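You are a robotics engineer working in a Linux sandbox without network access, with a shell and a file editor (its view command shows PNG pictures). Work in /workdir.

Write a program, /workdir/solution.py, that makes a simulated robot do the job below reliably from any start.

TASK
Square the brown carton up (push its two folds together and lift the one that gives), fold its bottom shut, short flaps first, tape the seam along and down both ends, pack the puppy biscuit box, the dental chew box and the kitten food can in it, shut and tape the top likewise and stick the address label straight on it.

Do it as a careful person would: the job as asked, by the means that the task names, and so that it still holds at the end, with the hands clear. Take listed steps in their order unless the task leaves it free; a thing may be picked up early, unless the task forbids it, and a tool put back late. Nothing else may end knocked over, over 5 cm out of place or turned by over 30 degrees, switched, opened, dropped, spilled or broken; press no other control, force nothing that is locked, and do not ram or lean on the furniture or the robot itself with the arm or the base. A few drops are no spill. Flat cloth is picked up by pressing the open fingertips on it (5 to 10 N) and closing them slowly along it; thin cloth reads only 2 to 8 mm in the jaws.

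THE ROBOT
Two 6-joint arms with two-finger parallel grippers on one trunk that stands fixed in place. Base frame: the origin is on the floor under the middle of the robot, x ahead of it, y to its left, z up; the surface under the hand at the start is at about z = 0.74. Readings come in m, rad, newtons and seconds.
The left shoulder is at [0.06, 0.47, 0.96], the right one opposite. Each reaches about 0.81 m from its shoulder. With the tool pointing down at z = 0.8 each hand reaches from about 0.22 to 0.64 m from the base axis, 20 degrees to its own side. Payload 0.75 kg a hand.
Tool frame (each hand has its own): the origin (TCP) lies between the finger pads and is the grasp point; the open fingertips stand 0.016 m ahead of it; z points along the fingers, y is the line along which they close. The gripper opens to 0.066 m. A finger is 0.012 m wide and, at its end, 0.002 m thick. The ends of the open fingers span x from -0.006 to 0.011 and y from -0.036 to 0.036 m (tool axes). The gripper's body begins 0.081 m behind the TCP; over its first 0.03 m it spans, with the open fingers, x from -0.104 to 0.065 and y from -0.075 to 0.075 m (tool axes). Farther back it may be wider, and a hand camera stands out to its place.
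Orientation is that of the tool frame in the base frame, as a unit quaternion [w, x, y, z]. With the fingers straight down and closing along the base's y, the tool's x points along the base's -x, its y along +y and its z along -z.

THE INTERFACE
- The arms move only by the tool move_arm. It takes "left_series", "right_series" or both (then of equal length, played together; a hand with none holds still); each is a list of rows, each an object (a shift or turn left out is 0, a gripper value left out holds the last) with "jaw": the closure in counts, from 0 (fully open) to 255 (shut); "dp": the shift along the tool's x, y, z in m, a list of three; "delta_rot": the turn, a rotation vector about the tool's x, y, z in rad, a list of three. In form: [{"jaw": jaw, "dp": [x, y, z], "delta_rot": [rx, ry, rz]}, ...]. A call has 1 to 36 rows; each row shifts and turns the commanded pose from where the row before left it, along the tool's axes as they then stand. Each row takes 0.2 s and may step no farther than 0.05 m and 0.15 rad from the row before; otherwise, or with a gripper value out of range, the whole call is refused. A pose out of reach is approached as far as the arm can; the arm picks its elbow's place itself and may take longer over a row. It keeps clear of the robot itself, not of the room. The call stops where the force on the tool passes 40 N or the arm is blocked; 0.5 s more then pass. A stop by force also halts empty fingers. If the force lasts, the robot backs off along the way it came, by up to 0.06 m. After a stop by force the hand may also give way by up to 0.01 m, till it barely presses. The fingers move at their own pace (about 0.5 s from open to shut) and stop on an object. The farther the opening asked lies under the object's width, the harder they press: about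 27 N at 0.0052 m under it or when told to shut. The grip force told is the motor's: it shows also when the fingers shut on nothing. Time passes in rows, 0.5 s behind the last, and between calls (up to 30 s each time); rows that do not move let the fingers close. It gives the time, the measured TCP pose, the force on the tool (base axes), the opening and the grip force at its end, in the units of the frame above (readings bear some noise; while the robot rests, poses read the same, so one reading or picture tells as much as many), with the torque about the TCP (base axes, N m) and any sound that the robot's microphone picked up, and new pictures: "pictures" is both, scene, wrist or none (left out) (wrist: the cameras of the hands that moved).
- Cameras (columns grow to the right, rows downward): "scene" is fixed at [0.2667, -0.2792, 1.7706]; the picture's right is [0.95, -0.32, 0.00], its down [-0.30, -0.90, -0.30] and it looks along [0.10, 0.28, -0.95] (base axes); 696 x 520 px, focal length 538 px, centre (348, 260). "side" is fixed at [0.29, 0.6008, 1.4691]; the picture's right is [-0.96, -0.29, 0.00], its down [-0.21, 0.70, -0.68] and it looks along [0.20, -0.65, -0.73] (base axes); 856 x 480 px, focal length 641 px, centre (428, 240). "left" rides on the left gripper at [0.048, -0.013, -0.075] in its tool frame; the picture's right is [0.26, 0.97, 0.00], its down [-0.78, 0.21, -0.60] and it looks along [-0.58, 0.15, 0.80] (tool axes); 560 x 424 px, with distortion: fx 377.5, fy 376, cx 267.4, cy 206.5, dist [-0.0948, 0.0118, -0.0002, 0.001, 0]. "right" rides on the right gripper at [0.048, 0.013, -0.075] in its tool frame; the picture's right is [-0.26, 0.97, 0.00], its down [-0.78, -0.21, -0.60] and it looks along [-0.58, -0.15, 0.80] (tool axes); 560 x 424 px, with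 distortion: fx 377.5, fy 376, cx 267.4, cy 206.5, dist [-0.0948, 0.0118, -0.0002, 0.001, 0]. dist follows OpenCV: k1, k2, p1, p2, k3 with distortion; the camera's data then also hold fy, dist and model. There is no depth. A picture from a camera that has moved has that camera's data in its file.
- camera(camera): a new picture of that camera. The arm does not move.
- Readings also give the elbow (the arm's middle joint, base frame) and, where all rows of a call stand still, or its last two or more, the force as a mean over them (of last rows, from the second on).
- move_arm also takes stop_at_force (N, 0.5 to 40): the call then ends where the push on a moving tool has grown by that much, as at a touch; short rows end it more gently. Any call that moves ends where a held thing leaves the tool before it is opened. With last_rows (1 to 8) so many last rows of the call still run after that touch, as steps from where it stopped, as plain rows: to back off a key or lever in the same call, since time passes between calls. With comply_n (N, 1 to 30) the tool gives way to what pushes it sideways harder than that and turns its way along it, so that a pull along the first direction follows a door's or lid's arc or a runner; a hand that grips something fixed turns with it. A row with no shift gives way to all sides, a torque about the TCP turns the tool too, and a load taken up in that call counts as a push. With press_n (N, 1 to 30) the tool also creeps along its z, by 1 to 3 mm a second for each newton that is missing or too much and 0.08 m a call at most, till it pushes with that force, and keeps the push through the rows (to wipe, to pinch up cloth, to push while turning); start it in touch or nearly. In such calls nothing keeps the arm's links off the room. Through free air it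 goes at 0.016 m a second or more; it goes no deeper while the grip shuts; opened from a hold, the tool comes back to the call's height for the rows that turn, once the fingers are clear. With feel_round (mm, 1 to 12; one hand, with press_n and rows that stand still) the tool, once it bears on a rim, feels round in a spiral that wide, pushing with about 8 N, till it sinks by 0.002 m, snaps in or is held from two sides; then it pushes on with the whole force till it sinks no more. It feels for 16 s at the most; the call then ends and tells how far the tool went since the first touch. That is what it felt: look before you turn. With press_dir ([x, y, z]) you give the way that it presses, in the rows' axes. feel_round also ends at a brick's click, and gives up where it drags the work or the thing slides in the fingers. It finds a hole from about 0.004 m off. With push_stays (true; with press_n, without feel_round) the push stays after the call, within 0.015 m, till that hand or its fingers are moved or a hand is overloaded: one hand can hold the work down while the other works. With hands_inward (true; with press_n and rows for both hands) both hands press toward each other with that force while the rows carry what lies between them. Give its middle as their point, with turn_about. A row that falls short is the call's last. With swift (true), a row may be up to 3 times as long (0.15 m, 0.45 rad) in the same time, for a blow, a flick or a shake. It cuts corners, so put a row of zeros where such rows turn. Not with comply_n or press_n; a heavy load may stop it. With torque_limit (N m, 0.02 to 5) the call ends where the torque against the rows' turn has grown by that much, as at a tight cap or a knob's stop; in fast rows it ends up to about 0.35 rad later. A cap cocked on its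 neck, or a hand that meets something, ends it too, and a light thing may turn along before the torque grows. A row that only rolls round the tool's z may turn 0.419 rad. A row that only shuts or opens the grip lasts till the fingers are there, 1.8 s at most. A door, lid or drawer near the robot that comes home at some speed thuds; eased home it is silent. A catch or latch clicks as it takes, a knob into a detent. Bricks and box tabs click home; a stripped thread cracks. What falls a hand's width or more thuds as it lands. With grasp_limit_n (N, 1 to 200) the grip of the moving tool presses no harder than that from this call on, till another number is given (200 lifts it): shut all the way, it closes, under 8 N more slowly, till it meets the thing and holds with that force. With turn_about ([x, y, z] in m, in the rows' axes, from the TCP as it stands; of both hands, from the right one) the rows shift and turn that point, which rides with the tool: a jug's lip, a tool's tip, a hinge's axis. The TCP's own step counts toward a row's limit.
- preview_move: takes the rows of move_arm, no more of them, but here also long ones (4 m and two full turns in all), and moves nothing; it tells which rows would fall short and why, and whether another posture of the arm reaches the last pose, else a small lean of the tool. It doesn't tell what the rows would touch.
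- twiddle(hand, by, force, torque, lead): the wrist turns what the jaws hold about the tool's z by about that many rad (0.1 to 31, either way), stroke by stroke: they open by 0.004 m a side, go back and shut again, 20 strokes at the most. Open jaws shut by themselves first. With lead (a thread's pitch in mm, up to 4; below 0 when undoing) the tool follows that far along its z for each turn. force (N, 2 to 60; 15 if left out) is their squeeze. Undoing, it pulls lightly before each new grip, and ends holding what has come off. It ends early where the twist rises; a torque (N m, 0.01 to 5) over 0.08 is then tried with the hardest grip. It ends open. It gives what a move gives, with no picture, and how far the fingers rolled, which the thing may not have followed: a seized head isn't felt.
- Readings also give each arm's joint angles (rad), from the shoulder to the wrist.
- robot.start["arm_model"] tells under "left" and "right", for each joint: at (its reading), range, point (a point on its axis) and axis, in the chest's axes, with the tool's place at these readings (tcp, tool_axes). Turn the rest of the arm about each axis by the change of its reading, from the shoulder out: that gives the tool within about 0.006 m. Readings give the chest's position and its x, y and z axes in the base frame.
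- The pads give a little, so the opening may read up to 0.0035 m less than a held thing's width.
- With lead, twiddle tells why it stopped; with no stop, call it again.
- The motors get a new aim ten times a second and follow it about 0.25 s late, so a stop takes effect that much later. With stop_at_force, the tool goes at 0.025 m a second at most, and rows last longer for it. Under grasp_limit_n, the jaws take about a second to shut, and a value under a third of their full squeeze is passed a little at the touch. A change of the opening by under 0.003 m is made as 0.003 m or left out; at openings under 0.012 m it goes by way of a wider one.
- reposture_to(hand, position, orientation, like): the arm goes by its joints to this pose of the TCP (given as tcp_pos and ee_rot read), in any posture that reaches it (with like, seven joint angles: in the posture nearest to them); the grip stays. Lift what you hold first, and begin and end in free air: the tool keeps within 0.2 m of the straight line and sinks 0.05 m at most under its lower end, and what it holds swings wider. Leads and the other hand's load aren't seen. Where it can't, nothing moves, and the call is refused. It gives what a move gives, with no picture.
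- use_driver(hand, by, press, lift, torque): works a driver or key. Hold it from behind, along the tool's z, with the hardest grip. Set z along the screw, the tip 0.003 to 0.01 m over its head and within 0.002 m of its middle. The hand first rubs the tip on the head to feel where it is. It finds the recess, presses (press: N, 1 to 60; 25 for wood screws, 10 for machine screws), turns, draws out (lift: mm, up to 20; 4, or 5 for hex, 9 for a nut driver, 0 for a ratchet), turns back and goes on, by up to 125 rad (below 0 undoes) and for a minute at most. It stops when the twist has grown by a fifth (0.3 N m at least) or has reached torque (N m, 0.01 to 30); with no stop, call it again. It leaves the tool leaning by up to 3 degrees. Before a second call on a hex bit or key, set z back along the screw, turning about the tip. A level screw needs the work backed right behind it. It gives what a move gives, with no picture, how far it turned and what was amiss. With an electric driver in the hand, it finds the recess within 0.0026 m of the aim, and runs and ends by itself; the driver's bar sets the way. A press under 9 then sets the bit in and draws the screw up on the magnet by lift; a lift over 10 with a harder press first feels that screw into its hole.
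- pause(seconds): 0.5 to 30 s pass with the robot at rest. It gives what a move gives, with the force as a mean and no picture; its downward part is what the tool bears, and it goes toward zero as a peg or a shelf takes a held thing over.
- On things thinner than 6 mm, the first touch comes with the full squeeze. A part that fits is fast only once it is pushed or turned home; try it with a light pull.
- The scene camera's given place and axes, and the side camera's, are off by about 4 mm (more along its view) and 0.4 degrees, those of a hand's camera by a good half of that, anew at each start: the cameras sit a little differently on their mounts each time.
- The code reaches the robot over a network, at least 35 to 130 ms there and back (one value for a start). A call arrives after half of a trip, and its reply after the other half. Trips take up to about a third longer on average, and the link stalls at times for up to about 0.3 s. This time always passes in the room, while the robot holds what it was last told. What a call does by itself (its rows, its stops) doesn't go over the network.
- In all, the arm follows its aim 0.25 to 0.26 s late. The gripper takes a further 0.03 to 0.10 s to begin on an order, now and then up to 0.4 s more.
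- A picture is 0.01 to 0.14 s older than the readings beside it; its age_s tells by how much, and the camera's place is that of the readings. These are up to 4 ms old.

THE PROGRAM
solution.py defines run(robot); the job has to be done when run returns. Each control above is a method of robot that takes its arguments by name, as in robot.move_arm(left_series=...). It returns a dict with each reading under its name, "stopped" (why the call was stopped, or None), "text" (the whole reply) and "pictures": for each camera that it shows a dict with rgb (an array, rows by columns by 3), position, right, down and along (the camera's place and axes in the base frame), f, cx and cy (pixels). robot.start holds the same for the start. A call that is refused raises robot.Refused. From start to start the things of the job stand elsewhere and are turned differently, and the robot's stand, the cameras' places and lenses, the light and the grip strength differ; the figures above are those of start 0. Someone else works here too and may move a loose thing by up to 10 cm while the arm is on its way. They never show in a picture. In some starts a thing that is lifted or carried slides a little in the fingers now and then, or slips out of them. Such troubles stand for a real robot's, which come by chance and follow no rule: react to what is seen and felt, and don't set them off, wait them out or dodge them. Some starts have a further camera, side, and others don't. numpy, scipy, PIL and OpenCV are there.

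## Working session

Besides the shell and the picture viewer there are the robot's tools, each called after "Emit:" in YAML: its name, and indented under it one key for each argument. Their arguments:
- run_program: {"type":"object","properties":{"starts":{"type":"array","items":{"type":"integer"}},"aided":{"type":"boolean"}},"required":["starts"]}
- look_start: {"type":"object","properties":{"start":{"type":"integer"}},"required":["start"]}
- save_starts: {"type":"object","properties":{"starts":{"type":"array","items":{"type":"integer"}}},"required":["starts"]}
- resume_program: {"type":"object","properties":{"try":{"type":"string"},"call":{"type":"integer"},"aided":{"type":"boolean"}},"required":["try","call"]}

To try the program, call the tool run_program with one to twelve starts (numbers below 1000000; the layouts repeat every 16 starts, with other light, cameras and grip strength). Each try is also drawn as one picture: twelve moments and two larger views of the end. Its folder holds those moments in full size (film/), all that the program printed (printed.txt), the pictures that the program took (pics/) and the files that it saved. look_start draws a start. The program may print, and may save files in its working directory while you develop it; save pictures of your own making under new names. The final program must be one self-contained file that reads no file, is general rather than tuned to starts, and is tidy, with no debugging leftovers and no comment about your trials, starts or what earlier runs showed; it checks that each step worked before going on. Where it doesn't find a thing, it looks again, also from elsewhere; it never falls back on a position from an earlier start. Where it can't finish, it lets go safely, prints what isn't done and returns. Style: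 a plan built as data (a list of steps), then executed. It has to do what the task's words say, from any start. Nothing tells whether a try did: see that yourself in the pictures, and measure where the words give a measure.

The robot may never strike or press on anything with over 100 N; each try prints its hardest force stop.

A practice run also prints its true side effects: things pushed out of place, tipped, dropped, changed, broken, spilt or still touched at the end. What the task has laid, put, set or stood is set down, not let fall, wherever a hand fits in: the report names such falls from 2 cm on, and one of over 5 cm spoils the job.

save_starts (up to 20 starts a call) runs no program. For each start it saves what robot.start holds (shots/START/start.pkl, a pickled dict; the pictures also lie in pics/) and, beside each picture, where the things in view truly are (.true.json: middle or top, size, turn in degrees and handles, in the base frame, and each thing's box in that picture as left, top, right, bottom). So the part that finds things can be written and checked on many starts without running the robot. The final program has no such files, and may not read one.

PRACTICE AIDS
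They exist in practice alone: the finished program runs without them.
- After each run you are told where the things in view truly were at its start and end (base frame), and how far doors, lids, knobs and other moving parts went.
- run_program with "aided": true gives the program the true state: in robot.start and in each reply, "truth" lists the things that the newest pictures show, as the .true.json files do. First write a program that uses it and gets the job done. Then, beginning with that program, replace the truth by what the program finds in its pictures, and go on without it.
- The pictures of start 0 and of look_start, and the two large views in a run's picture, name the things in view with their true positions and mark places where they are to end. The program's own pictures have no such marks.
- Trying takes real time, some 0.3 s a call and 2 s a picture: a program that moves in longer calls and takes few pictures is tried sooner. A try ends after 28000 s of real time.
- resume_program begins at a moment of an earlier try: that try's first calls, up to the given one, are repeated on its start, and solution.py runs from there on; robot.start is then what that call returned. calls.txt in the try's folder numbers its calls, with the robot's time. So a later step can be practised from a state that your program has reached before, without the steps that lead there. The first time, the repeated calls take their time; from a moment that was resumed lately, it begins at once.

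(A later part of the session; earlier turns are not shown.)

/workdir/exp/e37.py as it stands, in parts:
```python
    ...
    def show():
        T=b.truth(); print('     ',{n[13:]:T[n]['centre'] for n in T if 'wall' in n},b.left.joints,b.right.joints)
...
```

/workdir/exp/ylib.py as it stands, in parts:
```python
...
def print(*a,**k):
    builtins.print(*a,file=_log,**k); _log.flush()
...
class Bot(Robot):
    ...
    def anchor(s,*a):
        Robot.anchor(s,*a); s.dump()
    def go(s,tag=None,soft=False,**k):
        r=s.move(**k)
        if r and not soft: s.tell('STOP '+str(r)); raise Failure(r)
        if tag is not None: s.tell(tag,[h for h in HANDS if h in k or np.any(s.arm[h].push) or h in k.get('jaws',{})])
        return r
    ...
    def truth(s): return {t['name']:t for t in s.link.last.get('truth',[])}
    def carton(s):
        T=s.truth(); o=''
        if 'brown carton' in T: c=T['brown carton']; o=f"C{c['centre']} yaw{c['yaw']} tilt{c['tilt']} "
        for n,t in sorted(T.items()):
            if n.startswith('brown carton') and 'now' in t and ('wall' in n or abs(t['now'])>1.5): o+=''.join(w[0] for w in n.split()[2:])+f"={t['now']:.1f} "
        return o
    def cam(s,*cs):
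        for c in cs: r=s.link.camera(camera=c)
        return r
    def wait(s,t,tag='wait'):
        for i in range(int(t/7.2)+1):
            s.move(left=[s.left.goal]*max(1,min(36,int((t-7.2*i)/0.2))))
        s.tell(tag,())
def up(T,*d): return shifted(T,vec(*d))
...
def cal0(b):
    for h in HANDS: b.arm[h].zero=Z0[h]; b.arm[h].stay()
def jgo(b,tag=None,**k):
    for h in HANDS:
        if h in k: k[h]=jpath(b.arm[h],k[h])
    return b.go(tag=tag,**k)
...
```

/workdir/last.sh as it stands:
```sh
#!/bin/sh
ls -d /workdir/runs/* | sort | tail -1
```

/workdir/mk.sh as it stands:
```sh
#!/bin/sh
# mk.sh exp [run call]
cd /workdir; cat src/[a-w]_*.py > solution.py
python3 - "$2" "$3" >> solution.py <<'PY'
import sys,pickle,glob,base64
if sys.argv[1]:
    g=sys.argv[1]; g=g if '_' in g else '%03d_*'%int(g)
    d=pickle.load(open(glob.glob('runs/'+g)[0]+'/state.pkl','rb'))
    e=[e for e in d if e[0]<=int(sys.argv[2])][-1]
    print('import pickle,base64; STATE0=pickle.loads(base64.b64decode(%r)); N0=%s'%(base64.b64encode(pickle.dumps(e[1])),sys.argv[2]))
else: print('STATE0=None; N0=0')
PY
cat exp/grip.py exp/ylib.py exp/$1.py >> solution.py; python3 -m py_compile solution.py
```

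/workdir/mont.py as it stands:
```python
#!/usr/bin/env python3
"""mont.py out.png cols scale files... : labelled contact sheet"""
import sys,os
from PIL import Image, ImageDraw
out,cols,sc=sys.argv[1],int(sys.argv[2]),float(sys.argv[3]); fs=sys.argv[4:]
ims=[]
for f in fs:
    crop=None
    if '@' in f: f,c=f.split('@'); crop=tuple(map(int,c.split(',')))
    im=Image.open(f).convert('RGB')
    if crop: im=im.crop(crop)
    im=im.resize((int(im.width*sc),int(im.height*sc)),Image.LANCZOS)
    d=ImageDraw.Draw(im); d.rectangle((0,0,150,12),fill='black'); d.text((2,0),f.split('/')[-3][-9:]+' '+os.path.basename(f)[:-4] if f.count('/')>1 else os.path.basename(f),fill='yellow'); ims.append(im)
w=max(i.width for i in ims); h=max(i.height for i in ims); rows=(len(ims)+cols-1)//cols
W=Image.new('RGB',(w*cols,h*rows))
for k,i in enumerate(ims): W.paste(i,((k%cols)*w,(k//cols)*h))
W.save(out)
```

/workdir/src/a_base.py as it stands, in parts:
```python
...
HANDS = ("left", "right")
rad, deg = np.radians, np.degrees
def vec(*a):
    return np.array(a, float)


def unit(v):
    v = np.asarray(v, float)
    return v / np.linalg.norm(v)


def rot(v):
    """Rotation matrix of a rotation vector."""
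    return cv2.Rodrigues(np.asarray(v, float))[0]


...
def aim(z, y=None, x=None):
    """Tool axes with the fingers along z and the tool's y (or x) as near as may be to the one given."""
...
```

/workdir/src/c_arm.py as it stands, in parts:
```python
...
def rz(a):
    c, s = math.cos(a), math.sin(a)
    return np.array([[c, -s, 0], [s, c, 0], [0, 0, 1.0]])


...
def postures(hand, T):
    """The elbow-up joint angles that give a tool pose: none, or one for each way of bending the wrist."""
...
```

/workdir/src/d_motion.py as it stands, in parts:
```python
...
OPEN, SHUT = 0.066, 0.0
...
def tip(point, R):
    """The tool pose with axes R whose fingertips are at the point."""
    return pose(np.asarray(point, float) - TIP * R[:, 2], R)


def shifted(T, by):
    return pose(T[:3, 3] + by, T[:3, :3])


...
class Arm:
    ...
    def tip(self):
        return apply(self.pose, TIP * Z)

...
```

Emit:
resume_program:
  try: "runs/042_start0"
  call: 38
  aided: true

```text
start 0: the program ran to its end; ended at 142 s after 16 calls; force stops 0; side effects: wj carton right is still touched; wj carton left is still touched; picture: runs/049_start0/film.png
truly, at the start (base frame, m): brown carton middle [0.46, -0.113, 0.742], turned -90.0 degrees; puppy biscuit box middle [0.445, 0.137, 0.759], turned -86.0 degrees; brown carton inside top [0.415, -0.113, 0.828], turned -90.0 degrees; dental chew box middle [0.316, 0.192, 0.756], turned 68.0 degrees; kitten food can middle [0.369, 0.095, 0.759], turned -88.0 degrees; address label middle [0.575, 0.147, 0.815], turned -90.0 degrees; brown carton left bottom flap middle [0.37, -0.077, 0.749], turned to 0.0 degrees (shut 90.0, open 0.0); brown carton front bottom flap middle [0.366, -0.113, 0.742], turned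 to 0.0 degrees (shut 90.0, open 0.0); brown carton left wall middle [0.46, -0.077, 0.749], turned to 2.0 degrees (shut 90.0, open 0.0); orange ball middle [0.327, 0.301, 0.762], turned -90.0 degrees; brown carton back bottom flap middle [0.366, -0.282, 0.752], turned to 0.0 degrees (shut 90.0, open 0.0); blue ball middle [0.389, 0.301, 0.762], turned -90.0 degrees; brown carton back wall middle [0.46, -0.282, 0.752], turned to 178.0 degrees (shut 90.0, open 0.0); brown carton left top flap middle [0.55, -0.077, 0.749], turned to 0.0 degrees (shut 90.0, open 0.0); brown carton front top flap middle [0.554, -0.113, 0.742], turned to 0.0 degrees (shut 90.0, open 0.0); thumb nut middle [0.47, 0.27, 0.747], turned -90.0 degrees
truly, at the end (base frame, m): brown carton middle [0.466, -0.2, 0.742], turned -92.0 degrees; puppy biscuit box middle [0.434, 0.099, 0.759], turned -87.0 degrees; dental chew box middle [0.316, 0.192, 0.756], turned 68.0 degrees; kitten food can middle [0.369, 0.095, 0.759], turned -88.0 degrees; address label middle [0.575, 0.147, 0.815], turned -90.0 degrees; brown carton right wall middle [0.461, -0.323, 0.829], turned to 89.4 degrees (shut 90.0, open 0.0); brown carton left wall middle [0.47, -0.079, 0.829], turned to 89.4 degrees (shut 90.0, open 0.0); brown carton right top flap middle [0.551, -0.326, 0.828], turned to 0.0 degrees (shut 90.0, open 0.0); brown carton left bottom flap middle [0.38, -0.076, 0.829], turned to 0.0 degrees (shut 90.0, open 0.0); brown carton left top flap middle [0.56, -0.082, 0.829], turned to -0.0 degrees (shut 90.0, open 0.0); brown carton right bottom flap middle [0.371, -0.32, 0.828], turned to -0.0 degrees (shut 90.0, open 0.0); brown carton back wall middle [0.466, -0.202, 0.915], turned to 90.6 degrees (shut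 90.0, open 0.0); brown carton back top flap middle [0.559, -0.205, 0.915], turned to 0.2 degrees (shut 90.0, open 0.0); brown carton back bottom flap middle [0.372, -0.199, 0.915], turned to 0.2 degrees (shut 90.0, open 0.0); red tape gun middle [0.474, -0.515, 0.769], turned 5.0 degrees; brown carton front bottom flap middle [0.372, -0.197, 0.743], turned to 1.1 degrees (shut 90.0, open 0.0)
truly, parts that move: brown carton left bottom flap turns from 90 (shut) to 0 (open) degrees: 0 at the start, 0 to 0 on the way, 0 at the end; brown carton front bottom flap turns from 90 (shut) to 0 (open) degrees: 0 at the start, 0 to 1.2 on the way, 1.1 at the end; brown carton left wall turns from 90 (shut) to 0 (open) degrees: 2 at the start, 2 to 95.1 on the way, 89.4 at the end; brown carton back bottom flap turns from 90 (shut) to 0 (open) degrees: 0 at the start, 0 to 0.2 on the way, 0.2 at the end; brown carton back wall turns from 90 (shut) to 0 (open) degrees: 178 at the start, 84.9 to 178 on the way, 90.6 at the end; brown carton left top flap turns from 90 (shut) to 0 (open) degrees: 0 at the start, 0 to 0 on the way, -0 at the end; brown carton front top flap turns from 90 (shut) to 0 (open) degrees: 0 at the start, 0 to 0 on the way, 0 at the end; brown carton right wall turns from 90 (shut) to 0 (open) degrees: 92.6 at the start, 89.4 to 95.1 on the way, 89.4 at the end
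```

```bash
cd /workdir; d=$(./last.sh); cat $d/log.txt
```

```text
[42] top t=117.3 C[0.471, -0.197, 0.742] yaw-90.0 tilt0 bw=87.2 lw=92.8 rw=92.8 
      r tip[ 0.47  -0.3    0.919] e[0. 0. 1.] r[-0.  -0.4  0.2] F[-0.1  0.4  4. ] w0.0
[43] press t=118.1 C[0.471, -0.197, 0.742] yaw-90.0 tilt0 bw=87.1 lw=92.9 rw=92.9 
      r tip[ 0.47  -0.299  0.919] e[0. 1. 1.] r[ 0.1 -0.4  0.1] F[-0.9 -0.4  8.6] w0.0
[44] drag t=120.2 C[0.462, -0.199, 0.742] yaw-94.0 tilt1 bw=87.6 lw=92.4 rw=92.4 
      r tip[ 0.451 -0.302  0.92 ] e[ 1. -2.  2.] r[-0.1 -0.3 -0. ] F[4.8 1.5 2.6] w0.0
[45] drag t=122.2 C[0.467, -0.201, 0.743] yaw-92.0 tilt1 bw=84.9 lw=95.1 rw=95.1 
      r tip[ 0.467 -0.296  0.92 ] e[-3.  4.  2.] r[0.3 0.2 0.6] F[-5.5  0.4  9. ] w0.0
[46] off t=123.2 C[0.467, -0.201, 0.742] yaw-92.0 tilt0 bw=87.1 lw=92.9 rw=92.9 
      r tip[ 0.469 -0.303  0.949] e[-1. -2.  1.] r[-0.3 -0.  -0. ] F[ 0.  -0.5 -2.3] w0.0
      {'left wall': [0.471, -0.075, 0.828], 'back wall': [0.467, -0.192, 0.915], 'right wall': [0.462, -0.318, 0.829]}
[50] touch t=136.7 C[0.467, -0.201, 0.742] yaw-92.0 tilt0 bw=88.8 lw=91.2 rw=91.2 
      l tip[ 0.471 -0.073  0.85 ] e[-0.  1. -0.] r[ 0.  -0.  -0.1] F[-3.9  2.9  1.8] w0.0
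      r tip[ 0.471 -0.326  0.851] e[ 0. -2.  1.] r[-0.4 -0.3 -0.2] F[ 3.6 -0.1 -2.5] w0.0
[51] sq t=137.7 C[0.467, -0.201, 0.742] yaw-92.0 tilt0 bw=90.3 lw=89.7 rw=89.7 
      l tip[ 0.469 -0.076  0.851] e[-2. -2.  1.] r[-0.   0.  -0.1] F[-1.9  4.5  3.5] w0.0
      r tip[ 0.47  -0.323  0.852] e[-1.  1.  2.] r[-0.3 -0.4  0.3] F[ 1.4 -3.3 -2.6] w0.0
[52] up t=139.6 C[0.466, -0.2, 0.757] yaw-92.0 tilt1 bw=90.3 lw=89.7 rw=89.7 
      l tip[ 0.467 -0.077  0.867] e[-4. -3.  1.] r[-0.  -0.2 -0.6] F[ 3.5  1.4 -3.7] w0.0
      r tip[ 0.47  -0.322  0.866] e[-1.  2.  0.] r[-0.3 -0.1  0.4] F[ 2.7 -4.9 -3.7] w0.0
      {'right wall': [0.462, -0.323, 0.843], 'left wall': [0.47, -0.079, 0.845], 'back wall': [0.466, -0.202, 0.931]}
[53] down t=141.4 C[0.466, -0.2, 0.742] yaw-92.0 tilt0 bw=90.6 lw=89.4 rw=89.4 
      l tip[ 0.467 -0.076  0.851] e[-4. -2.  1.] r[ 0.3 -0.1 -0.4] F[-3.2  7.2  1.7] w0.0
      r tip[ 0.469 -0.322  0.852] e[-2.  2.  2.] r[ 0.2 -0.2  0.5] F[-4.1 -4.2  4. ] w0.0
      {'right wall': [0.461, -0.323, 0.829], 'left wall': [0.47, -0.079, 0.829], 'back wall': [0.466, -0.202, 0.915]}
```

```bash
cd /workdir; cat > exp/e38.py <<'E'
def main(b):
    cal0(b)
    for h in HANDS: b.anchor(h)
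    L=tip([0.45,-0.09,0.753],aim([0,-0.7,-1],x=[0,1,0]))
    jgo(b,None,left=up(L,0,0,0.06),jaws={'right':0}); b.go(left=L,speed=0.01); b.go(push={'left':[0,0,-15]})
    def test(tag,R,w,dz=0,ax=Y):
        T=tip([0.45,-0.27,0.755+dz],R); jgo(b,None,right=up(T,0,0,0.02),jaws={'right':w})
        b.go(right=shifted(T,-0.01*ax),speed=0.01); b.go(push={'right':[0,0,-5]})
        F=[];P=[]
        for y in (0.01,-0.01):
            b.go(right=shifted(T,y*ax),speed=0.004); F.append(b.right.force@ax); P.append(b.right.tip@ax)
        print(tag,w,'half diff',round((F[1]-F[0])/2,2),'Fz',b.right.force[2],'moved',round(1000*(P[0]-P[1]),1),'z',round(b.right.tip[2],4))
        b.go(right=up(T,0,0,0.02),push={'right':[0,0,0]})
    for w in (0,OPEN):
        for a in (-35,-25,-15,-8,0,15,35):
            test(f'tilt y {a}',aim([math.tan(rad(a)),0,-1],y=Y),w,abs(a)*0.00006)
    for a in (15,35): test(f'tilt x {a}',aim([0,math.tan(rad(a)),-1],x=-X),0,0,X)
E
./mk.sh e38
```

```text
(no output)
```

Emit:
run_program:
  starts: [0]
  aided: true

```text
start 0: the program ran to its end; ended at 165 s after 101 calls; force stops 0; side effects: wj carton left is still touched; picture: runs/050_start0/film.png
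truly, at the start (base frame, m): brown carton middle [0.46, -0.113, 0.742], turned -90.0 degrees; puppy biscuit box middle [0.445, 0.137, 0.759], turned -86.0 degrees; brown carton inside top [0.415, -0.113, 0.828], turned -90.0 degrees; dental chew box middle [0.316, 0.192, 0.756], turned 68.0 degrees; kitten food can middle [0.369, 0.095, 0.759], turned -88.0 degrees; address label middle [0.575, 0.147, 0.815], turned -90.0 degrees; brown carton left bottom flap middle [0.37, -0.077, 0.749], turned to 0.0 degrees (shut 90.0, open 0.0); brown carton front bottom flap middle [0.366, -0.113, 0.742], turned to 0.0 degrees (shut 90.0, open 0.0); brown carton left wall middle [0.46, -0.077, 0.749], turned to 2.0 degrees (shut 90.0, open 0.0); orange ball middle [0.327, 0.301, 0.762], turned -90.0 degrees; brown carton back bottom flap middle [0.366, -0.282, 0.752], turned to 0.0 degrees (shut 90.0, open 0.0); blue ball middle [0.389, 0.301, 0.762], turned -90.0 degrees; brown carton back wall middle [0.46, -0.282, 0.752], turned to 178.0 degrees (shut 90.0, open 0.0); brown carton left top flap middle [0.55, -0.077, 0.749], turned to 0.0 degrees (shut 90.0, open 0.0); brown carton front top flap middle [0.554, -0.113, 0.742], turned to 0.0 degrees (shut 90.0, open 0.0); thumb nut middle [0.47, 0.27, 0.747], turned -90.0 degrees
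truly, at the end (base frame, m): brown carton middle [0.462, -0.112, 0.742], turned -90.0 degrees; puppy biscuit box middle [0.445, 0.137, 0.759], turned -86.0 degrees; brown carton inside top [0.417, -0.112, 0.828], turned -90.0 degrees; dental chew box middle [0.316, 0.192, 0.756], turned 68.0 degrees; kitten food can middle [0.369, 0.095, 0.759], turned -88.0 degrees; address label middle [0.575, 0.147, 0.815], turned -90.0 degrees; brown carton left wall middle [0.462, -0.077, 0.749], turned to 2.0 degrees (shut 90.0, open 0.0); brown carton back wall middle [0.461, -0.282, 0.752], turned to 178.0 degrees (shut 90.0, open 0.0); brown carton left bottom flap middle [0.372, -0.077, 0.749], turned to 0.0 degrees (shut 90.0, open 0.0); brown carton back bottom flap middle [0.367, -0.282, 0.752], turned to 0.0 degrees (shut 90.0, open 0.0); brown carton front bottom flap middle [0.368, -0.112, 0.742], turned to 0.0 degrees (shut 90.0, open 0.0); brown carton left top flap middle [0.552, -0.078, 0.748], turned to 0.0 degrees (shut 90.0, open 0.0); brown carton front top flap middle [0.556, -0.113, 0.742], turned to 0.0 degrees (shut 90.0, open 0.0); brown carton back top flap middle [0.555, -0.283, 0.752], turned to 0.0 degrees (shut 90.0, open 0.0); red tape gun middle [0.474, -0.515, 0.769], turned 5.0 degrees; label feeder middle [0.601, 0.147, 0.777], turned -90.0 degrees
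truly, parts that move: brown carton left bottom flap turns from 90 (shut) to 0 (open) degrees: 0 at the start, 0 to 0 on the way, 0 at the end; brown carton front bottom flap turns from 90 (shut) to 0 (open) degrees: 0 at the start, 0 to 0 on the way, 0 at the end; brown carton left wall turns from 90 (shut) to 0 (open) degrees: 2 at the start, 2 to 2 on the way, 2 at the end; brown carton back bottom flap turns from 90 (shut) to 0 (open) degrees: 0 at the start, 0 to 0 on the way, 0 at the end; brown carton back wall turns from 90 (shut) to 0 (open) degrees: 178 at the start, 178 to 178 on the way, 178 at the end; brown carton left top flap turns from 90 (shut) to 0 (open) degrees: 0 at the start, 0 to 0 on the way, 0 at the end; brown carton front top flap turns from 90 (shut) to 0 (open) degrees: 0 at the start, 0 to 0 on the way, 0 at the end; brown carton back top flap turns from 90 (shut) to 0 (open) degrees: 0 at the start, 0 to 0 on the way, 0 at the end
```

```bash
cd /workdir; d=$(./last.sh); cat $d/log.txt
```

```text
tilt y -35 0 half diff 4.85 Fz 0.1 moved 3.9 z 0.7559
tilt y -25 0 half diff 5.1 Fz 1.0 moved 2.3 z 0.756
tilt y -15 0 half diff 5.15 Fz 1.2 moved 2.6 z 0.755
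tilt y -8 0 half diff 4.5 Fz 1.7 moved 3.1 z 0.7555
tilt y 0 0 half diff 6.9 Fz 0.7 moved -1.9 z 0.7548
tilt y 15 0 half diff 7.85 Fz 2.9 moved -5.4 z 0.7571
tilt y 35 0 half diff 6.85 Fz 2.3 moved 0.9 z 0.7601
tilt y -35 0.066 half diff 4.65 Fz 1.4 moved 6.4 z 0.7563
tilt y -25 0.066 half diff 5.15 Fz 1.3 moved 4.0 z 0.756
tilt y -15 0.066 half diff 5.0 Fz 1.7 moved 4.0 z 0.7549
tilt y -8 0.066 half diff 5.25 Fz 1.8 moved 4.7 z 0.755
tilt y 0 0.066 half diff 7.95 Fz 1.1 moved -1.4 z 0.7546
tilt y 15 0.066 half diff 9.1 Fz 2.3 moved -4.6 z 0.7577
tilt y 35 0.066 half diff 6.9 Fz 4.2 moved 0.3 z 0.7601
tilt x 15 0 half diff 7.75 Fz 2.3 moved 7.6 z 0.7555
tilt x 35 0 half diff 8.35 Fz 1.3 moved 10.7 z 0.755
```

```bash
cd /workdir; cat > exp/e39.py <<'E'
def main(b):
    def walls():
        T=b.truth(); return [vec(*T['brown carton %s wall'%s]['centre']) for s in ('left','right')]
    def test(tag,pl,pr,wl,wr,dz,xs=(-Z,-Z)):
        b.go(left=up(b.left.goal,0,0.02,0),right=up(b.right.goal,0,-0.02,0),push={'left':0*Y,'right':0*Y},soft=True)
        cl,cr=walls(); n=unit(cl-cr)
        RL=aim(-n-Z*math.tan(rad(pl)),x=xs[0]); RR=aim(n-Z*math.tan(rad(pr)),x=xs[1])
        l,r=tip(cl+n*0.003+Z*dz,RL),tip(cr-n*0.003+Z*dz,RR)
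        jgo(b,left=shifted(l,0.02*n),right=shifted(r,-0.02*n),jaws={'left':wl,'right':wr},soft=True)
        b.go(left=l,right=r,speed=0.004); b.go(push={'left':-4*n,'right':4*n})
        b.go(left=up(l,0,0,0.016),right=up(r,0,0,0.016),speed=0.003); a=walls()
        print(tag,'rise',round(a[0][2]-cl[2],3),round(a[1][2]-cr[2],3),b.left.force,b.right.force,b.carton())
        b.go(left=l,right=r,speed=0.003,soft=True)
    test('square open right',9,0,0,OPEN,0.02)
    test('tilt 30 shut',30,30,0,0,0.02)
    test('tilt 30 left only',30,0,0,0,0.02)
    test('tilt 15 shut',15,15,0,0,0.02)
    test('tilt 30 shut centre',30,30,0,0,0.0)
    test('tilt 30 shut, fingers one above the other',30,30,0,0,0.02,(X,-X))
E
./mk.sh e39 49 53
```

```text
(no output)
```

Emit:
resume_program:
  try: "runs/049_start0"
  call: 53
  aided: true

```text
start 0: the program ran to its end; ended at 209 s after 36 calls; force stops 0; side effects: wj carton right is still touched; wj carton left is still touched; picture: runs/051_start0/film.png
truly, at the start (base frame, m): brown carton middle [0.46, -0.113, 0.742], turned -90.0 degrees; puppy biscuit box middle [0.445, 0.137, 0.759], turned -86.0 degrees; brown carton inside top [0.415, -0.113, 0.828], turned -90.0 degrees; dental chew box middle [0.316, 0.192, 0.756], turned 68.0 degrees; kitten food can middle [0.369, 0.095, 0.759], turned -88.0 degrees; address label middle [0.575, 0.147, 0.815], turned -90.0 degrees; brown carton left bottom flap middle [0.37, -0.077, 0.749], turned to 0.0 degrees (shut 90.0, open 0.0); brown carton front bottom flap middle [0.366, -0.113, 0.742], turned to 0.0 degrees (shut 90.0, open 0.0); brown carton left wall middle [0.46, -0.077, 0.749], turned to 2.0 degrees (shut 90.0, open 0.0); orange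 ball middle [0.327, 0.301, 0.762], turned -90.0 degrees; brown carton back bottom flap middle [0.366, -0.282, 0.752], turned to 0.0 degrees (shut 90.0, open 0.0); blue ball middle [0.389, 0.301, 0.762], turned -90.0 degrees; brown carton back wall middle [0.46, -0.282, 0.752], turned to 178.0 degrees (shut 90.0, open 0.0); brown carton left top flap middle [0.55, -0.077, 0.749], turned to 0.0 degrees (shut 90.0, open 0.0); brown carton front top flap middle [0.554, -0.113, 0.742], turned to 0.0 degrees (shut 90.0, open 0.0); thumb nut middle [0.47, 0.27, 0.747], turned -90.0 degrees
truly, at the end (base frame, m): brown carton middle [0.463, -0.181, 0.743], turned -91.0 degrees; puppy biscuit box middle [0.434, 0.099, 0.759], turned -87.0 degrees; dental chew box middle [0.316, 0.192, 0.756], turned 68.0 degrees; kitten food can middle [0.369, 0.095, 0.759], turned -88.0 degrees; address label middle [0.575, 0.147, 0.815], turned -90.0 degrees; brown carton right wall middle [0.459, -0.322, 0.829], turned to 75.9 degrees (shut 90.0, open 0.0); brown carton left wall middle [0.465, -0.079, 0.827], turned to 75.9 degrees (shut 90.0, open 0.0); brown carton left bottom flap middle [0.375, -0.077, 0.827], turned to 0.0 degrees (shut 90.0, open 0.0); brown carton right bottom flap middle [0.369, -0.32, 0.829], turned to -0.0 degrees (shut 90.0, open 0.0); brown carton right top flap middle [0.549, -0.324, 0.829], turned to 0.0 degrees (shut 90.0, open 0.0); brown carton left top flap middle [0.555, -0.081, 0.827], turned to -0.0 degrees (shut 90.0, open 0.0); brown carton back wall middle [0.462, -0.22, 0.912], turned to 104.1 degrees (shut 90.0, open 0.0); brown carton back bottom flap middle [0.368, -0.218, 0.912], turned to 0.2 degrees (shut 90.0, open 0.0); brown carton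 back top flap middle [0.556, -0.222, 0.912], turned to 0.2 degrees (shut 90.0, open 0.0); brown carton front bottom flap middle [0.369, -0.179, 0.744], turned to 1.0 degrees (shut 90.0, open 0.0); brown carton front top flap middle [0.556, -0.183, 0.744], turned to 1.1 degrees (shut 90.0, open 0.0)
truly, parts that move: brown carton left bottom flap turns from 90 (shut) to 0 (open) degrees: 0 at the start, 0 to 0 on the way, 0 at the end; brown carton front bottom flap turns from 90 (shut) to 0 (open) degrees: 0 at the start, 0 to 1.2 on the way, 1 at the end; brown carton left wall turns from 90 (shut) to 0 (open) degrees: 2 at the start, 2 to 95.1 on the way, 75.9 at the end; brown carton back bottom flap turns from 90 (shut) to 0 (open) degrees: 0 at the start, 0 to 0.2 on the way, 0.2 at the end; brown carton back wall turns from 90 (shut) to 0 (open) degrees: 178 at the start, 84.9 to 178 on the way, 104.1 at the end; brown carton left top flap turns from 90 (shut) to 0 (open) degrees: 0 at the start, 0 to 0 on the way, -0 at the end; brown carton front top flap turns from 90 (shut) to 0 (open) degrees: 0 at the start, 0 to 1.5 on the way, 1.1 at the end; brown carton right wall turns from 90 (shut) to 0 (open) degrees: 92.6 at the start, 74.4 to 95.1 on the way, 75.9 at the end
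```

```bash
cd /workdir; d=$(./last.sh); cat $d/log.txt
```

```text
square open right rise 0.017 0.013 [ 3.9  0.2 -3.7] [ 2.6 -3.8 -3.7] C[0.461, -0.198, 0.757] yaw-92.0 tilt2 bw=91.7 lw=88.3 rw=88.3 
tilt 30 shut rise 0.0 -0.001 [ 2.8  1.8 -2.5] [ 0.7 -4.6 -2.1] C[0.464, -0.199, 0.742] yaw-92.0 tilt0 bw=93.5 lw=86.5 rw=86.5 
tilt 30 left only rise -0.001 0.015 [ 2.6  0.9 -1.8] [ 1.9 -3.4 -3.7] C[0.464, -0.198, 0.749] yaw-92.0 tilt4 bw=99.0 lw=81.0 rw=81.0 
tilt 15 shut rise 0.018 0.014 [ 4.1 -1.2 -4.1] [ 0.8 -3.9 -2.5] C[0.461, -0.182, 0.758] yaw-92.0 tilt1 bw=102.0 lw=78.0 rw=78.0 
tilt 30 shut centre rise 0.0 0.006 [ 3.1 -1.6 -1.7] [ 2.5 -2.5 -3. ] C[0.463, -0.182, 0.745] yaw-91.0 tilt1 bw=103.7 lw=76.3 rw=76.3 
FAIL the left arm cannot reach [ 0.465 -0.064  0.867]
```

```bash
cd /workdir; cat > exp/e38.py <<'E'
def main(b):
    cal0(b)
    for h in HANDS: b.anchor(h)
    L=tip([0.45,-0.09,0.753],aim([0,-0.7,-1],x=[0,1,0]))
    jgo(b,None,left=up(L,0,0,0.06),jaws={'right':0}); b.go(left=L,speed=0.01); b.go(push={'left':[0,0,-15]})
    def test(tag,R,w,dz=0,ax=Y):
        o=tag
        for s in (1,-1):
            T=tip([0.45,-0.27,0.754+dz],R); jgo(b,None,right=up(T,0,0,0.02),jaws={'right':w})
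            b.go(right=T,speed=0.01); b.go(push={'right':[0,0,-5]}); p=b.right.tip
            b.go(right=shifted(T,s*0.015*ax),speed=0.003)
            o+=f' | s{s} moved {1000*(b.right.tip-p)@ax:.1f} F{b.right.force}'
            b.go(right=up(T,0,0,0.02),push={'right':[0,0,0]})
        print(o)
    for a in (-32,-22,0,22,32):
        test(f'tilt y {a}',aim([0,math.tan(rad(a)),-1],y=X),0,abs(a)*(0.00006 if a<0 else 0.00015))
    for a in (32,): test(f'tilt x {a}',aim([0,math.tan(rad(a)),-1],x=-X),0,0,Y)
E
./mk.sh e38
```

```text
(no output)
```

Emit:
run_program:
  starts: [0]
  aided: true

```text
start 0: the program ran to its end; ended at 93 s after 65 calls; force stops 0; side effects: wj carton left is still touched; picture: runs/052_start0/film.png
truly, at the start (base frame, m): brown carton middle [0.46, -0.113, 0.742], turned -90.0 degrees; puppy biscuit box middle [0.445, 0.137, 0.759], turned -86.0 degrees; brown carton inside top [0.415, -0.113, 0.828], turned -90.0 degrees; dental chew box middle [0.316, 0.192, 0.756], turned 68.0 degrees; kitten food can middle [0.369, 0.095, 0.759], turned -88.0 degrees; address label middle [0.575, 0.147, 0.815], turned -90.0 degrees; brown carton left bottom flap middle [0.37, -0.077, 0.749], turned to 0.0 degrees (shut 90.0, open 0.0); brown carton front bottom flap middle [0.366, -0.113, 0.742], turned to 0.0 degrees (shut 90.0, open 0.0); brown carton left wall middle [0.46, -0.077, 0.749], turned to 2.0 degrees (shut 90.0, open 0.0); orange ball middle [0.327, 0.301, 0.762], turned -90.0 degrees; brown carton back bottom flap middle [0.366, -0.282, 0.752], turned to 0.0 degrees (shut 90.0, open 0.0); blue ball middle [0.389, 0.301, 0.762], turned -90.0 degrees; brown carton back wall middle [0.46, -0.282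, 0.752], turned to 178.0 degrees (shut 90.0, open 0.0); brown carton left top flap middle [0.55, -0.077, 0.749], turned to 0.0 degrees (shut 90.0, open 0.0); brown carton front top flap middle [0.554, -0.113, 0.742], turned to 0.0 degrees (shut 90.0, open 0.0); thumb nut middle [0.47, 0.27, 0.747], turned -90.0 degrees
truly, at the end (base frame, m): brown carton middle [0.461, -0.113, 0.742], turned -90.0 degrees; puppy biscuit box middle [0.445, 0.137, 0.759], turned -86.0 degrees; brown carton inside top [0.417, -0.113, 0.828], turned -90.0 degrees; dental chew box middle [0.316, 0.192, 0.756], turned 68.0 degrees; kitten food can middle [0.369, 0.095, 0.759], turned -88.0 degrees; address label middle [0.575, 0.147, 0.815], turned -90.0 degrees; brown carton left wall middle [0.461, -0.078, 0.749], turned to 2.0 degrees (shut 90.0, open 0.0); brown carton back wall middle [0.462, -0.283, 0.752], turned to 178.0 degrees (shut 90.0, open 0.0); brown carton left bottom flap middle [0.371, -0.078, 0.749], turned to 0.0 degrees (shut 90.0, open 0.0); brown carton back bottom flap middle [0.368, -0.283, 0.752], turned to 0.0 degrees (shut 90.0, open 0.0); brown carton front bottom flap middle [0.367, -0.113, 0.742], turned to 0.0 degrees (shut 90.0, open 0.0); brown carton left top flap middle [0.551, -0.078, 0.748], turned to 0.0 degrees (shut 90.0, open 0.0); brown carton front top flap middle [0.555, -0.113, 0.742], turned to 0.0 degrees (shut 90.0, open 0.0); brown carton back top flap middle [0.556, -0.283, 0.752], turned to 0.0 degrees (shut 90.0, open 0.0); red tape gun middle [0.474, -0.515, 0.769], turned 5.0 degrees; label feeder middle [0.601, 0.147, 0.777], turned -90.0 degrees
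truly, parts that move: brown carton left bottom flap turns from 90 (shut) to 0 (open) degrees: 0 at the start, 0 to 0 on the way, 0 at the end; brown carton front bottom flap turns from 90 (shut) to 0 (open) degrees: 0 at the start, 0 to 0 on the way, 0 at the end; brown carton left wall turns from 90 (shut) to 0 (open) degrees: 2 at the start, 2 to 2 on the way, 2 at the end; brown carton back bottom flap turns from 90 (shut) to 0 (open) degrees: 0 at the start, 0 to 0 on the way, 0 at the end; brown carton back wall turns from 90 (shut) to 0 (open) degrees: 178 at the start, 178 to 178 on the way, 178 at the end; brown carton left top flap turns from 90 (shut) to 0 (open) degrees: 0 at the start, 0 to 0 on the way, 0 at the end; brown carton front top flap turns from 90 (shut) to 0 (open) degrees: 0 at the start, 0 to 0 on the way, 0 at the end; brown carton back top flap turns from 90 (shut) to 0 (open) degrees: 0 at the start, 0 to 0 on the way, 0 at the end
```

```bash
cd /workdir; d=$(./last.sh); cat $d/log.txt
```

```text
tilt y -32 | s1 moved 1.5 F[-7.8 -9.  16.5] | s-1 moved -4.3 F[3.5 4.8 5.1]
tilt y -22 | s1 moved 2.2 F[-7.5 -9.1 16.5] | s-1 moved -3.8 F[2.2 5.4 2.3]
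tilt y 0 | s1 moved 0.5 F[-10.1 -10.9  17. ] | s-1 moved -8.0 F[2.7 3.1 1.4]
tilt y 22 | s1 moved 3.2 F[-5.6 -8.5 15.5] | s-1 moved -11.8 F[ 2.5  2.1 -0.4]
tilt y 32 | s1 moved 4.2 F[-3.4 -4.9  8.6] | s-1 moved -10.1 F[ 2.7  2.7 -0.4]
tilt x 32 | s1 moved 1.9 F[-7.3 -8.8 19.5] | s-1 moved -8.1 F[3.7 4.4 3.5]
```

```bash
cd /workdir; cat > exp/e40.py <<'E'
def main(b):
    def walls():
        T=b.truth(); return [vec(*T['brown carton %s wall'%s]['centre']) for s in ('left','right')]
    cl,cr=walls(); n0=unit(cl-cr); c0=(cl+cr)/2+Z*0.015
    def both(c,a,yaw,d=0):
        n=rz(yaw)@n0
        RL=aim(-n-Z*0.18,x=-Z); RR=rot(n*(a-rad(35)))@aim(n,x=-Z)
        return tip(c+n*(0.124+d),RL), tip(c-n*(0.124+d),RR)
    b.go(left=up(b.left.goal,0,0.02,0),right=up(b.right.goal,0,-0.02,0),push={'left':0*Y,'right':0*Y},soft=True)
    l,r=both(c0,0,0,0.02); b.go(left=l,right=r,jaws={'right':0.05})
    l,r=both(c0,0,0); b.go('touch',left=l,right=r,speed=0.005)
    b.go('squeeze',push={'left':-4*Y,'right':4*Y})
    P=[both(c0+vec(-0.03*s,0.04*s,0.085*min(1,s*2.5+0.1)),rad(90)*max(0,s-0.1)/0.9,0) for s in np.linspace(0.1,1,10)]
    b.go('45',left=[p[0] for p in P[:5]],right=[p[1] for p in P[:5]],speed=0.01,turn=0.06); b.cam('side')
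    b.go('90',left=[p[0] for p in P[5:]],right=[p[1] for p in P[5:]],speed=0.01,turn=0.06); b.cam('side')
    c=c0+vec(-0.03,0.04,0); c[2]=0.877
    l,r=both(c,rad(90),0); b.go('down',left=l,right=r,speed=0.006)
    b.go('relax',push={'left':0*Y,'right':0*Y},soft=True)
    l,r=both(c,rad(90),0,0.03); print(b.go('off',left=l,right=r,speed=0.008,soft=True)); print(b.go('off',left=l,right=r,speed=0.008,soft=True)); b.cam('side')
    print({n[13:]:t['centre'] for n,t in b.truth().items() if 'carton' in n and 'centre' in t})
E
./mk.sh e40 49 53
```

```text
(no output)
```

Emit:
resume_program:
  try: "runs/049_start0"
  call: 53
  aided: true

```text
start 0: the program ran to its end; ended at 142 s after 1 calls; force stops 0; side effects: none; picture: runs/053_start0/film.png
truly, at the start (base frame, m): brown carton middle [0.46, -0.113, 0.742], turned -90.0 degrees; puppy biscuit box middle [0.445, 0.137, 0.759], turned -86.0 degrees; brown carton inside top [0.415, -0.113, 0.828], turned -90.0 degrees; dental chew box middle [0.316, 0.192, 0.756], turned 68.0 degrees; kitten food can middle [0.369, 0.095, 0.759], turned -88.0 degrees; address label middle [0.575, 0.147, 0.815], turned -90.0 degrees; brown carton left bottom flap middle [0.37, -0.077, 0.749], turned to 0.0 degrees (shut 90.0, open 0.0); brown carton front bottom flap middle [0.366, -0.113, 0.742], turned to 0.0 degrees (shut 90.0, open 0.0); brown carton left wall middle [0.46, -0.077, 0.749], turned to 2.0 degrees (shut 90.0, open 0.0); orange ball middle [0.327, 0.301, 0.762], turned -90.0 degrees; brown carton back bottom flap middle [0.366, -0.282, 0.752], turned to 0.0 degrees (shut 90.0, open 0.0); blue ball middle [0.389, 0.301, 0.762], turned -90.0 degrees; brown carton back wall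 middle [0.46, -0.282, 0.752], turned to 178.0 degrees (shut 90.0, open 0.0); brown carton left top flap middle [0.55, -0.077, 0.749], turned to 0.0 degrees (shut 90.0, open 0.0); brown carton front top flap middle [0.554, -0.113, 0.742], turned to 0.0 degrees (shut 90.0, open 0.0); thumb nut middle [0.47, 0.27, 0.747], turned -90.0 degrees
truly, at the end (base frame, m): brown carton middle [0.465, -0.2, 0.742], turned -92.0 degrees; puppy biscuit box middle [0.434, 0.099, 0.759], turned -87.0 degrees; dental chew box middle [0.316, 0.192, 0.756], turned 68.0 degrees; kitten food can middle [0.369, 0.095, 0.759], turned -88.0 degrees; address label middle [0.575, 0.147, 0.815], turned -90.0 degrees; brown carton right wall middle [0.461, -0.323, 0.829], turned to 89.2 degrees (shut 90.0, open 0.0); brown carton left wall middle [0.469, -0.08, 0.829], turned to 89.2 degrees (shut 90.0, open 0.0); brown carton right top flap middle [0.551, -0.326, 0.828], turned to 0.0 degrees (shut 90.0, open 0.0); brown carton left top flap middle [0.559, -0.083, 0.829], turned to -0.0 degrees (shut 90.0, open 0.0); brown carton left bottom flap middle [0.38, -0.077, 0.829], turned to 0.0 degrees (shut 90.0, open 0.0); brown carton right bottom flap middle [0.371, -0.32, 0.828], turned to -0.0 degrees (shut 90.0, open 0.0); red tape gun middle [0.474, -0.515, 0.769], turned 5.0 degrees; brown carton back wall middle [0.465, -0.202, 0.915], turned to 90.8 degrees (shut 90.0, open 0.0); brown carton back top flap middle [0.559, -0.205, 0.915], turned to 0.2 degrees (shut 90.0, open 0.0); brown carton back bottom flap middle [0.372, -0.199, 0.915], turned to 0.2 degrees (shut 90.0, open 0.0); brown carton front bottom flap middle [0.372, -0.197, 0.743], turned to 1.1 degrees (shut 90.0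, open 0.0)
truly, parts that move: brown carton left bottom flap turns from 90 (shut) to 0 (open) degrees: 0 at the start, 0 to 0 on the way, 0 at the end; brown carton front bottom flap turns from 90 (shut) to 0 (open) degrees: 0 at the start, 0 to 1.1 on the way, 1.1 at the end; brown carton left wall turns from 90 (shut) to 0 (open) degrees: 2 at the start, 2 to 89.4 on the way, 89.2 at the end; brown carton back bottom flap turns from 90 (shut) to 0 (open) degrees: 0 at the start, 0 to 0.2 on the way, 0.2 at the end; brown carton back wall turns from 90 (shut) to 0 (open) degrees: 178 at the start, 90.6 to 178 on the way, 90.8 at the end; brown carton left top flap turns from 90 (shut) to 0 (open) degrees: 0 at the start, 0 to 0 on the way, -0 at the end; brown carton front top flap turns from 90 (shut) to 0 (open) degrees: 0 at the start, 0 to 0 on the way, 0 at the end; brown carton right wall turns from 90 (shut) to 0 (open) degrees: 89.4 at the start, 89.2 to 89.4 on the way, 89.2 at the end
```

```bash
cd /workdir; d=$(./last.sh); cat $d/log.txt; ./mont.py v/m.png 3 0.9 $(ls $d/pics/*.png | grep -v /000_ | tail -3 | sed 's/$/@250,0,700,400/')
```

```text
FAIL the right arm cannot reach [ 0.463 -0.361  0.846]ls: cannot access '/workdir/runs/053_start0/pics/*.png': No such file or directory
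Traceback (most recent call last):
  File "/workdir/./mont.py", line 14, in <module>
    w=max(i.width for i in ims); h=max(i.height for i in ims); rows=(len(ims)+cols-1)//cols
ValueError: max() iterable argument is empty
```

View /workdir/v/m.png

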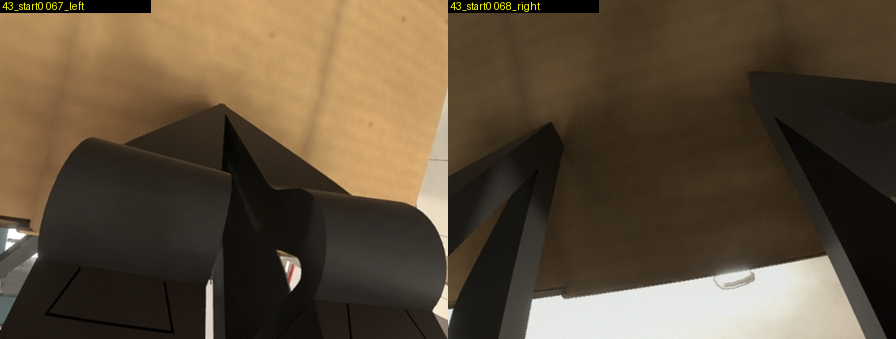

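```bash
cd /workdir; sed -i 's/(a-rad(35))/a/' exp/e40.py; ./mk.sh e40 49 53
cat > show.sh <<'E'
#!/bin/sh
# show.sh n cols scale [crop] : log and last n pictures of the last run
cd /workdir; d=$(./last.sh); cat $d/log.txt; rm -f v/m.png
[ "$1" -gt 0 ] && ./mont.py v/m.png $2 $3 $(ls $d/pics/*.png | grep -v /000_ | tail -$1 | sed "/side/s/\$/$4/") 2>/dev/null; true
E
chmod +x show.sh
```

```text
(no output)
```

Emit:
resume_program:
  try: "runs/049_start0"
  call: 53
  aided: true

```text
start 0: the program ran to its end; ended at 159 s after 13 calls; force stops 0; side effects: none; picture: runs/054_start0/film.png
truly, at the start (base frame, m): brown carton middle [0.46, -0.113, 0.742], turned -90.0 degrees; puppy biscuit box middle [0.445, 0.137, 0.759], turned -86.0 degrees; brown carton inside top [0.415, -0.113, 0.828], turned -90.0 degrees; dental chew box middle [0.316, 0.192, 0.756], turned 68.0 degrees; kitten food can middle [0.369, 0.095, 0.759], turned -88.0 degrees; address label middle [0.575, 0.147, 0.815], turned -90.0 degrees; brown carton left bottom flap middle [0.37, -0.077, 0.749], turned to 0.0 degrees (shut 90.0, open 0.0); brown carton front bottom flap middle [0.366, -0.113, 0.742], turned to 0.0 degrees (shut 90.0, open 0.0); brown carton left wall middle [0.46, -0.077, 0.749], turned to 2.0 degrees (shut 90.0, open 0.0); orange ball middle [0.327, 0.301, 0.762], turned -90.0 degrees; brown carton back bottom flap middle [0.366, -0.282, 0.752], turned to 0.0 degrees (shut 90.0, open 0.0); blue ball middle [0.389, 0.301, 0.762], turned -90.0 degrees; brown carton back wall middle [0.46, -0.282, 0.752], turned to 178.0 degrees (shut 90.0, open 0.0); brown carton left top flap middle [0.55, -0.077, 0.749], turned to 0.0 degrees (shut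 90.0, open 0.0); brown carton front top flap middle [0.554, -0.113, 0.742], turned to 0.0 degrees (shut 90.0, open 0.0); thumb nut middle [0.47, 0.27, 0.747], turned -90.0 degrees
truly, at the end (base frame, m): brown carton middle [0.416, -0.163, 0.876], turned -86.0 degrees; puppy biscuit box middle [0.434, 0.099, 0.759], turned -87.0 degrees; brown carton inside top [0.503, -0.156, 0.921], turned -86.0 degrees; dental chew box middle [0.316, 0.192, 0.756], turned 68.0 degrees; kitten food can middle [0.369, 0.095, 0.759], turned -88.0 degrees; address label middle [0.575, 0.147, 0.815], turned -90.0 degrees; brown carton left wall middle [0.494, -0.041, 0.876], turned to 85.4 degrees (shut 90.0, open 0.0); brown carton right wall middle [0.513, -0.284, 0.876], turned to 85.4 degrees (shut 90.0, open 0.0); brown carton left bottom flap middle [0.494, -0.041, 0.966], turned to -0.0 degrees (shut 90.0, open 0.0); brown carton left top flap middle [0.494, -0.041, 0.787], turned to -0.0 degrees (shut 90.0, open 0.0); brown carton right top flap middle [0.513, -0.284, 0.787], turned to 0.0 degrees (shut 90.0, open 0.0); brown carton right bottom flap middle [0.513, -0.284, 0.966], turned to 0.0 degrees (shut 90.0, open 0.0); brown carton front bottom flap middle [0.417, -0.163, 0.97], turned to 1.1 degrees (shut 90.0, open 0.0); brown carton front top flap middle [0.417, -0.163, 0.783], turned to 0.9 degrees (shut 90.0, open 0.0); red tape gun middle [0.474, -0.515, 0.769], turned 5.0 degrees; brown carton back wall middle [0.59, -0.163, 0.876], turned to 94.6 degrees (shut 90.0, open 0.0)
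truly, parts that move: brown carton left bottom flap turns from 90 (shut) to 0 (open) degrees: 0 at the start, 0 to 0 on the way, -0 at the end; brown carton front bottom flap turns from 90 (shut) to 0 (open) degrees: 0 at the start, 0 to 1.1 on the way, 1.1 at the end; brown carton left wall turns from 90 (shut) to 0 (open) degrees: 2 at the start, 2 to 89.4 on the way, 85.4 at the end; brown carton back bottom flap turns from 90 (shut) to 0 (open) degrees: 0 at the start, 0 to 0.2 on the way, 0.2 at the end; brown carton back wall turns from 90 (shut) to 0 (open) degrees: 178 at the start, 90.6 to 178 on the way, 94.6 at the end; brown carton left top flap turns from 90 (shut) to 0 (open) degrees: 0 at the start, 0 to 0 on the way, -0 at the end; brown carton front top flap turns from 90 (shut) to 0 (open) degrees: 0 at the start, 0 to 8.1 on the way, 0.9 at the end; brown carton right wall turns from 90 (shut) to 0 (open) degrees: 89.4 at the start, 84.9 to 89.4 on the way, 85.4 at the end
```

```bash
/workdir/show.sh 3 3 0.9 @250,0,700,400
```

```text
[56] touch t=144.7 C[0.465, -0.2, 0.742] yaw-92.0 tilt0 bw=90.8 lw=89.2 rw=89.2 
      l tip[ 0.47  -0.075  0.844] e[-0.  2. -0.] r[0.3 0.  0.1] F[-3.5  3.6  2. ] w0.0
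      r tip[ 0.461 -0.327  0.845] e[ 0. -2.  1.] r[-0.4 -0.5  0.1] F[ 2.4 -0.3 -2.6] w0.0499
[57] squeeze t=145.6 C[0.465, -0.2, 0.742] yaw-92.0 tilt0 bw=91.8 lw=88.2 rw=88.2 
      l tip[ 0.467 -0.078  0.845] e[-3. -1.  1.] r[ 0.1  0.  -0.1] F[-2.4  5.6  2.4] w0.0
      r tip[ 0.461 -0.324  0.845] e[-0.  1.  1.] r[-0.3 -0.6  0.4] F[ 1.4 -3.8 -2.3] w0.0499
[58] 45 t=149.4 C[0.375, -0.177, 0.856] yaw-92.0 tilt45 bw=91.9 lw=88.1 rw=88.1 
      l tip[ 0.452 -0.059  0.93 ] e[-3. -2.  1.] r[ 0.  -0.1 -0.4] F[ 4.3 -0.8 -2.8] w0.0
      r tip[ 0.445 -0.305  0.93 ] e[-1.  0.  2.] r[-0.1 -0.6  0.4] F[ 2.2 -3.6 -3. ] w0.0499
[60] 90 t=153.2 C[0.352, -0.158, 0.877] yaw-88.0 tilt59 bw=95.1 lw=84.9 rw=84.9 
      l tip[ 0.437 -0.038  0.93 ] e[-3. -1.  1.] r[-0.1 -0.1 -0.3] F[ 4.8 -0.4 -3.2] w0.0
      r tip[ 0.43  -0.284  0.93 ] e[-1.  1.  2.] r[-0.2 -0.4  0.2] F[ 2.3 -3.9 -1.6] w0.0499
[62] down t=155.8 C[0.352, -0.158, 0.859] yaw-89.0 tilt65 bw=94.1 ftf=8.1 lw=86.0 rw=86.0 
      l tip[ 0.439 -0.038  0.883] e[-1. -1.  6.] r[-0.2 -0.   0. ] F[-2.5  4.6  2.9] w0.0
      r tip[ 0.429 -0.284  0.878] e[-2.  1.  1.] r[0.1 0.1 0.5] F[-1.6 -1.4  3.1] w0.0502
[63] relax t=156.7 C[0.389, -0.159, 0.874] yaw-87.0 tilt81 bw=94.6 ftf=2.6 lw=85.4 rw=85.4 
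[64] off t=158.1 C[0.416, -0.163, 0.876] yaw-86.0 tilt90 bw=94.6 lw=85.4 rw=85.4 
      l tip[ 0.44  -0.007  0.88 ] e[-1.  0.  3.] r[-0.  -0.3 -0. ] F[ 2.9 -3.1 -3. ] w0.0
      r tip[ 0.43  -0.318  0.878] e[-0. -3.  1.] r[-0.1 -0.2  0.1] F[-1.8  1.1  1.8] w0.0499
None
[65] off t=158.9 C[0.416, -0.163, 0.876] yaw-86.0 tilt90 bw=94.6 lw=85.4 rw=85.4 
      l tip[ 0.44  -0.006  0.881] e[-1.  1.  4.] r[-0.1 -0.3 -0.1] F[ 3.3 -2.6 -1.8] w0.0
      r tip[ 0.43  -0.318  0.878] e[-0. -3.  1.] r[-0.1 -0.3  0.1] F[-2.2  0.8  1.8] w0.0499
None
{'': [0.416, -0.163, 0.876], 'left wall': [0.494, -0.041, 0.876], 'right wall': [0.513, -0.284, 0.876], 'left bottom flap': [0.494, -0.041, 0.966], 'left top flap': [0.494, -0.041, 0.787], 'right top flap': [0.513, -0.284, 0.787], 'right bottom flap': [0.513, -0.284, 0.966], 'front bottom flap': [0.417, -0.163, 0.97], 'front top flap': [0.417, -0.163, 0.783], 'back wall': [0.59, -0.163, 0.876]}
```

View /workdir/v/m.png

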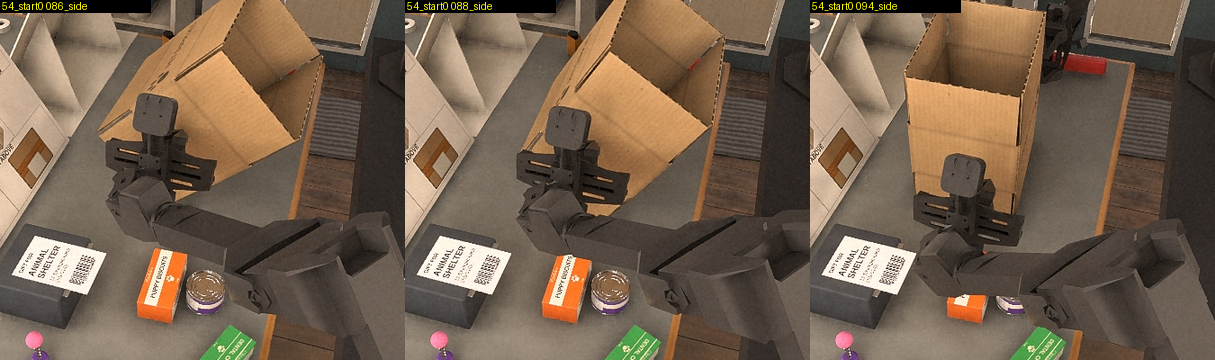

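```bash
cd /workdir; cat >> exp/ylib.py <<'E'
def flap(b,name):
    return b.truth().get('brown carton '+name)
E
cat > exp/e41.py <<'E'
def main(b):
    f=flap(b,'right bottom flap'); print(f)
    n=unit(np.cross(f['axis'],Z)); n=n*np.sign(n[1]); P=vec(*f['pivot'])
    R=aim(-Z+n*0.47,x=n)
    def at(a,r=0.068,out=0.0):
        a=rad(a); d=Z*math.cos(a)+n*math.sin(a); m=Z*math.sin(a)-n*math.cos(a)
        return tip(P+r*d+m*(0.006+out),R)
    b.go(right=up(b.right.goal,0,-0.05,0.1),jaws={'right':0},left=up(b.left.goal,0,0.03,0.03))
    print(postures('right',at(0)),b.right.q)
    jgo(b,right=at(0,out=0.03))
    for a in (0,10,20,30,45,60,75,90):
        b.go(f'a{a}',right=at(a),speed=0.006)
    b.cam('side')
    b.go('back',right=[at(a) for a in (75,60,45,30)],speed=0.006)
    b.go('again',right=[at(a) for a in (45,60,75,90,105,120,130)],speed=0.006)
    b.go('back',right=[at(a) for a in (120,105,90,75,60)],speed=0.006); b.wait(10); b.cam('side')
E
./mk.sh e41 54 65
```

```text
(no output)
```

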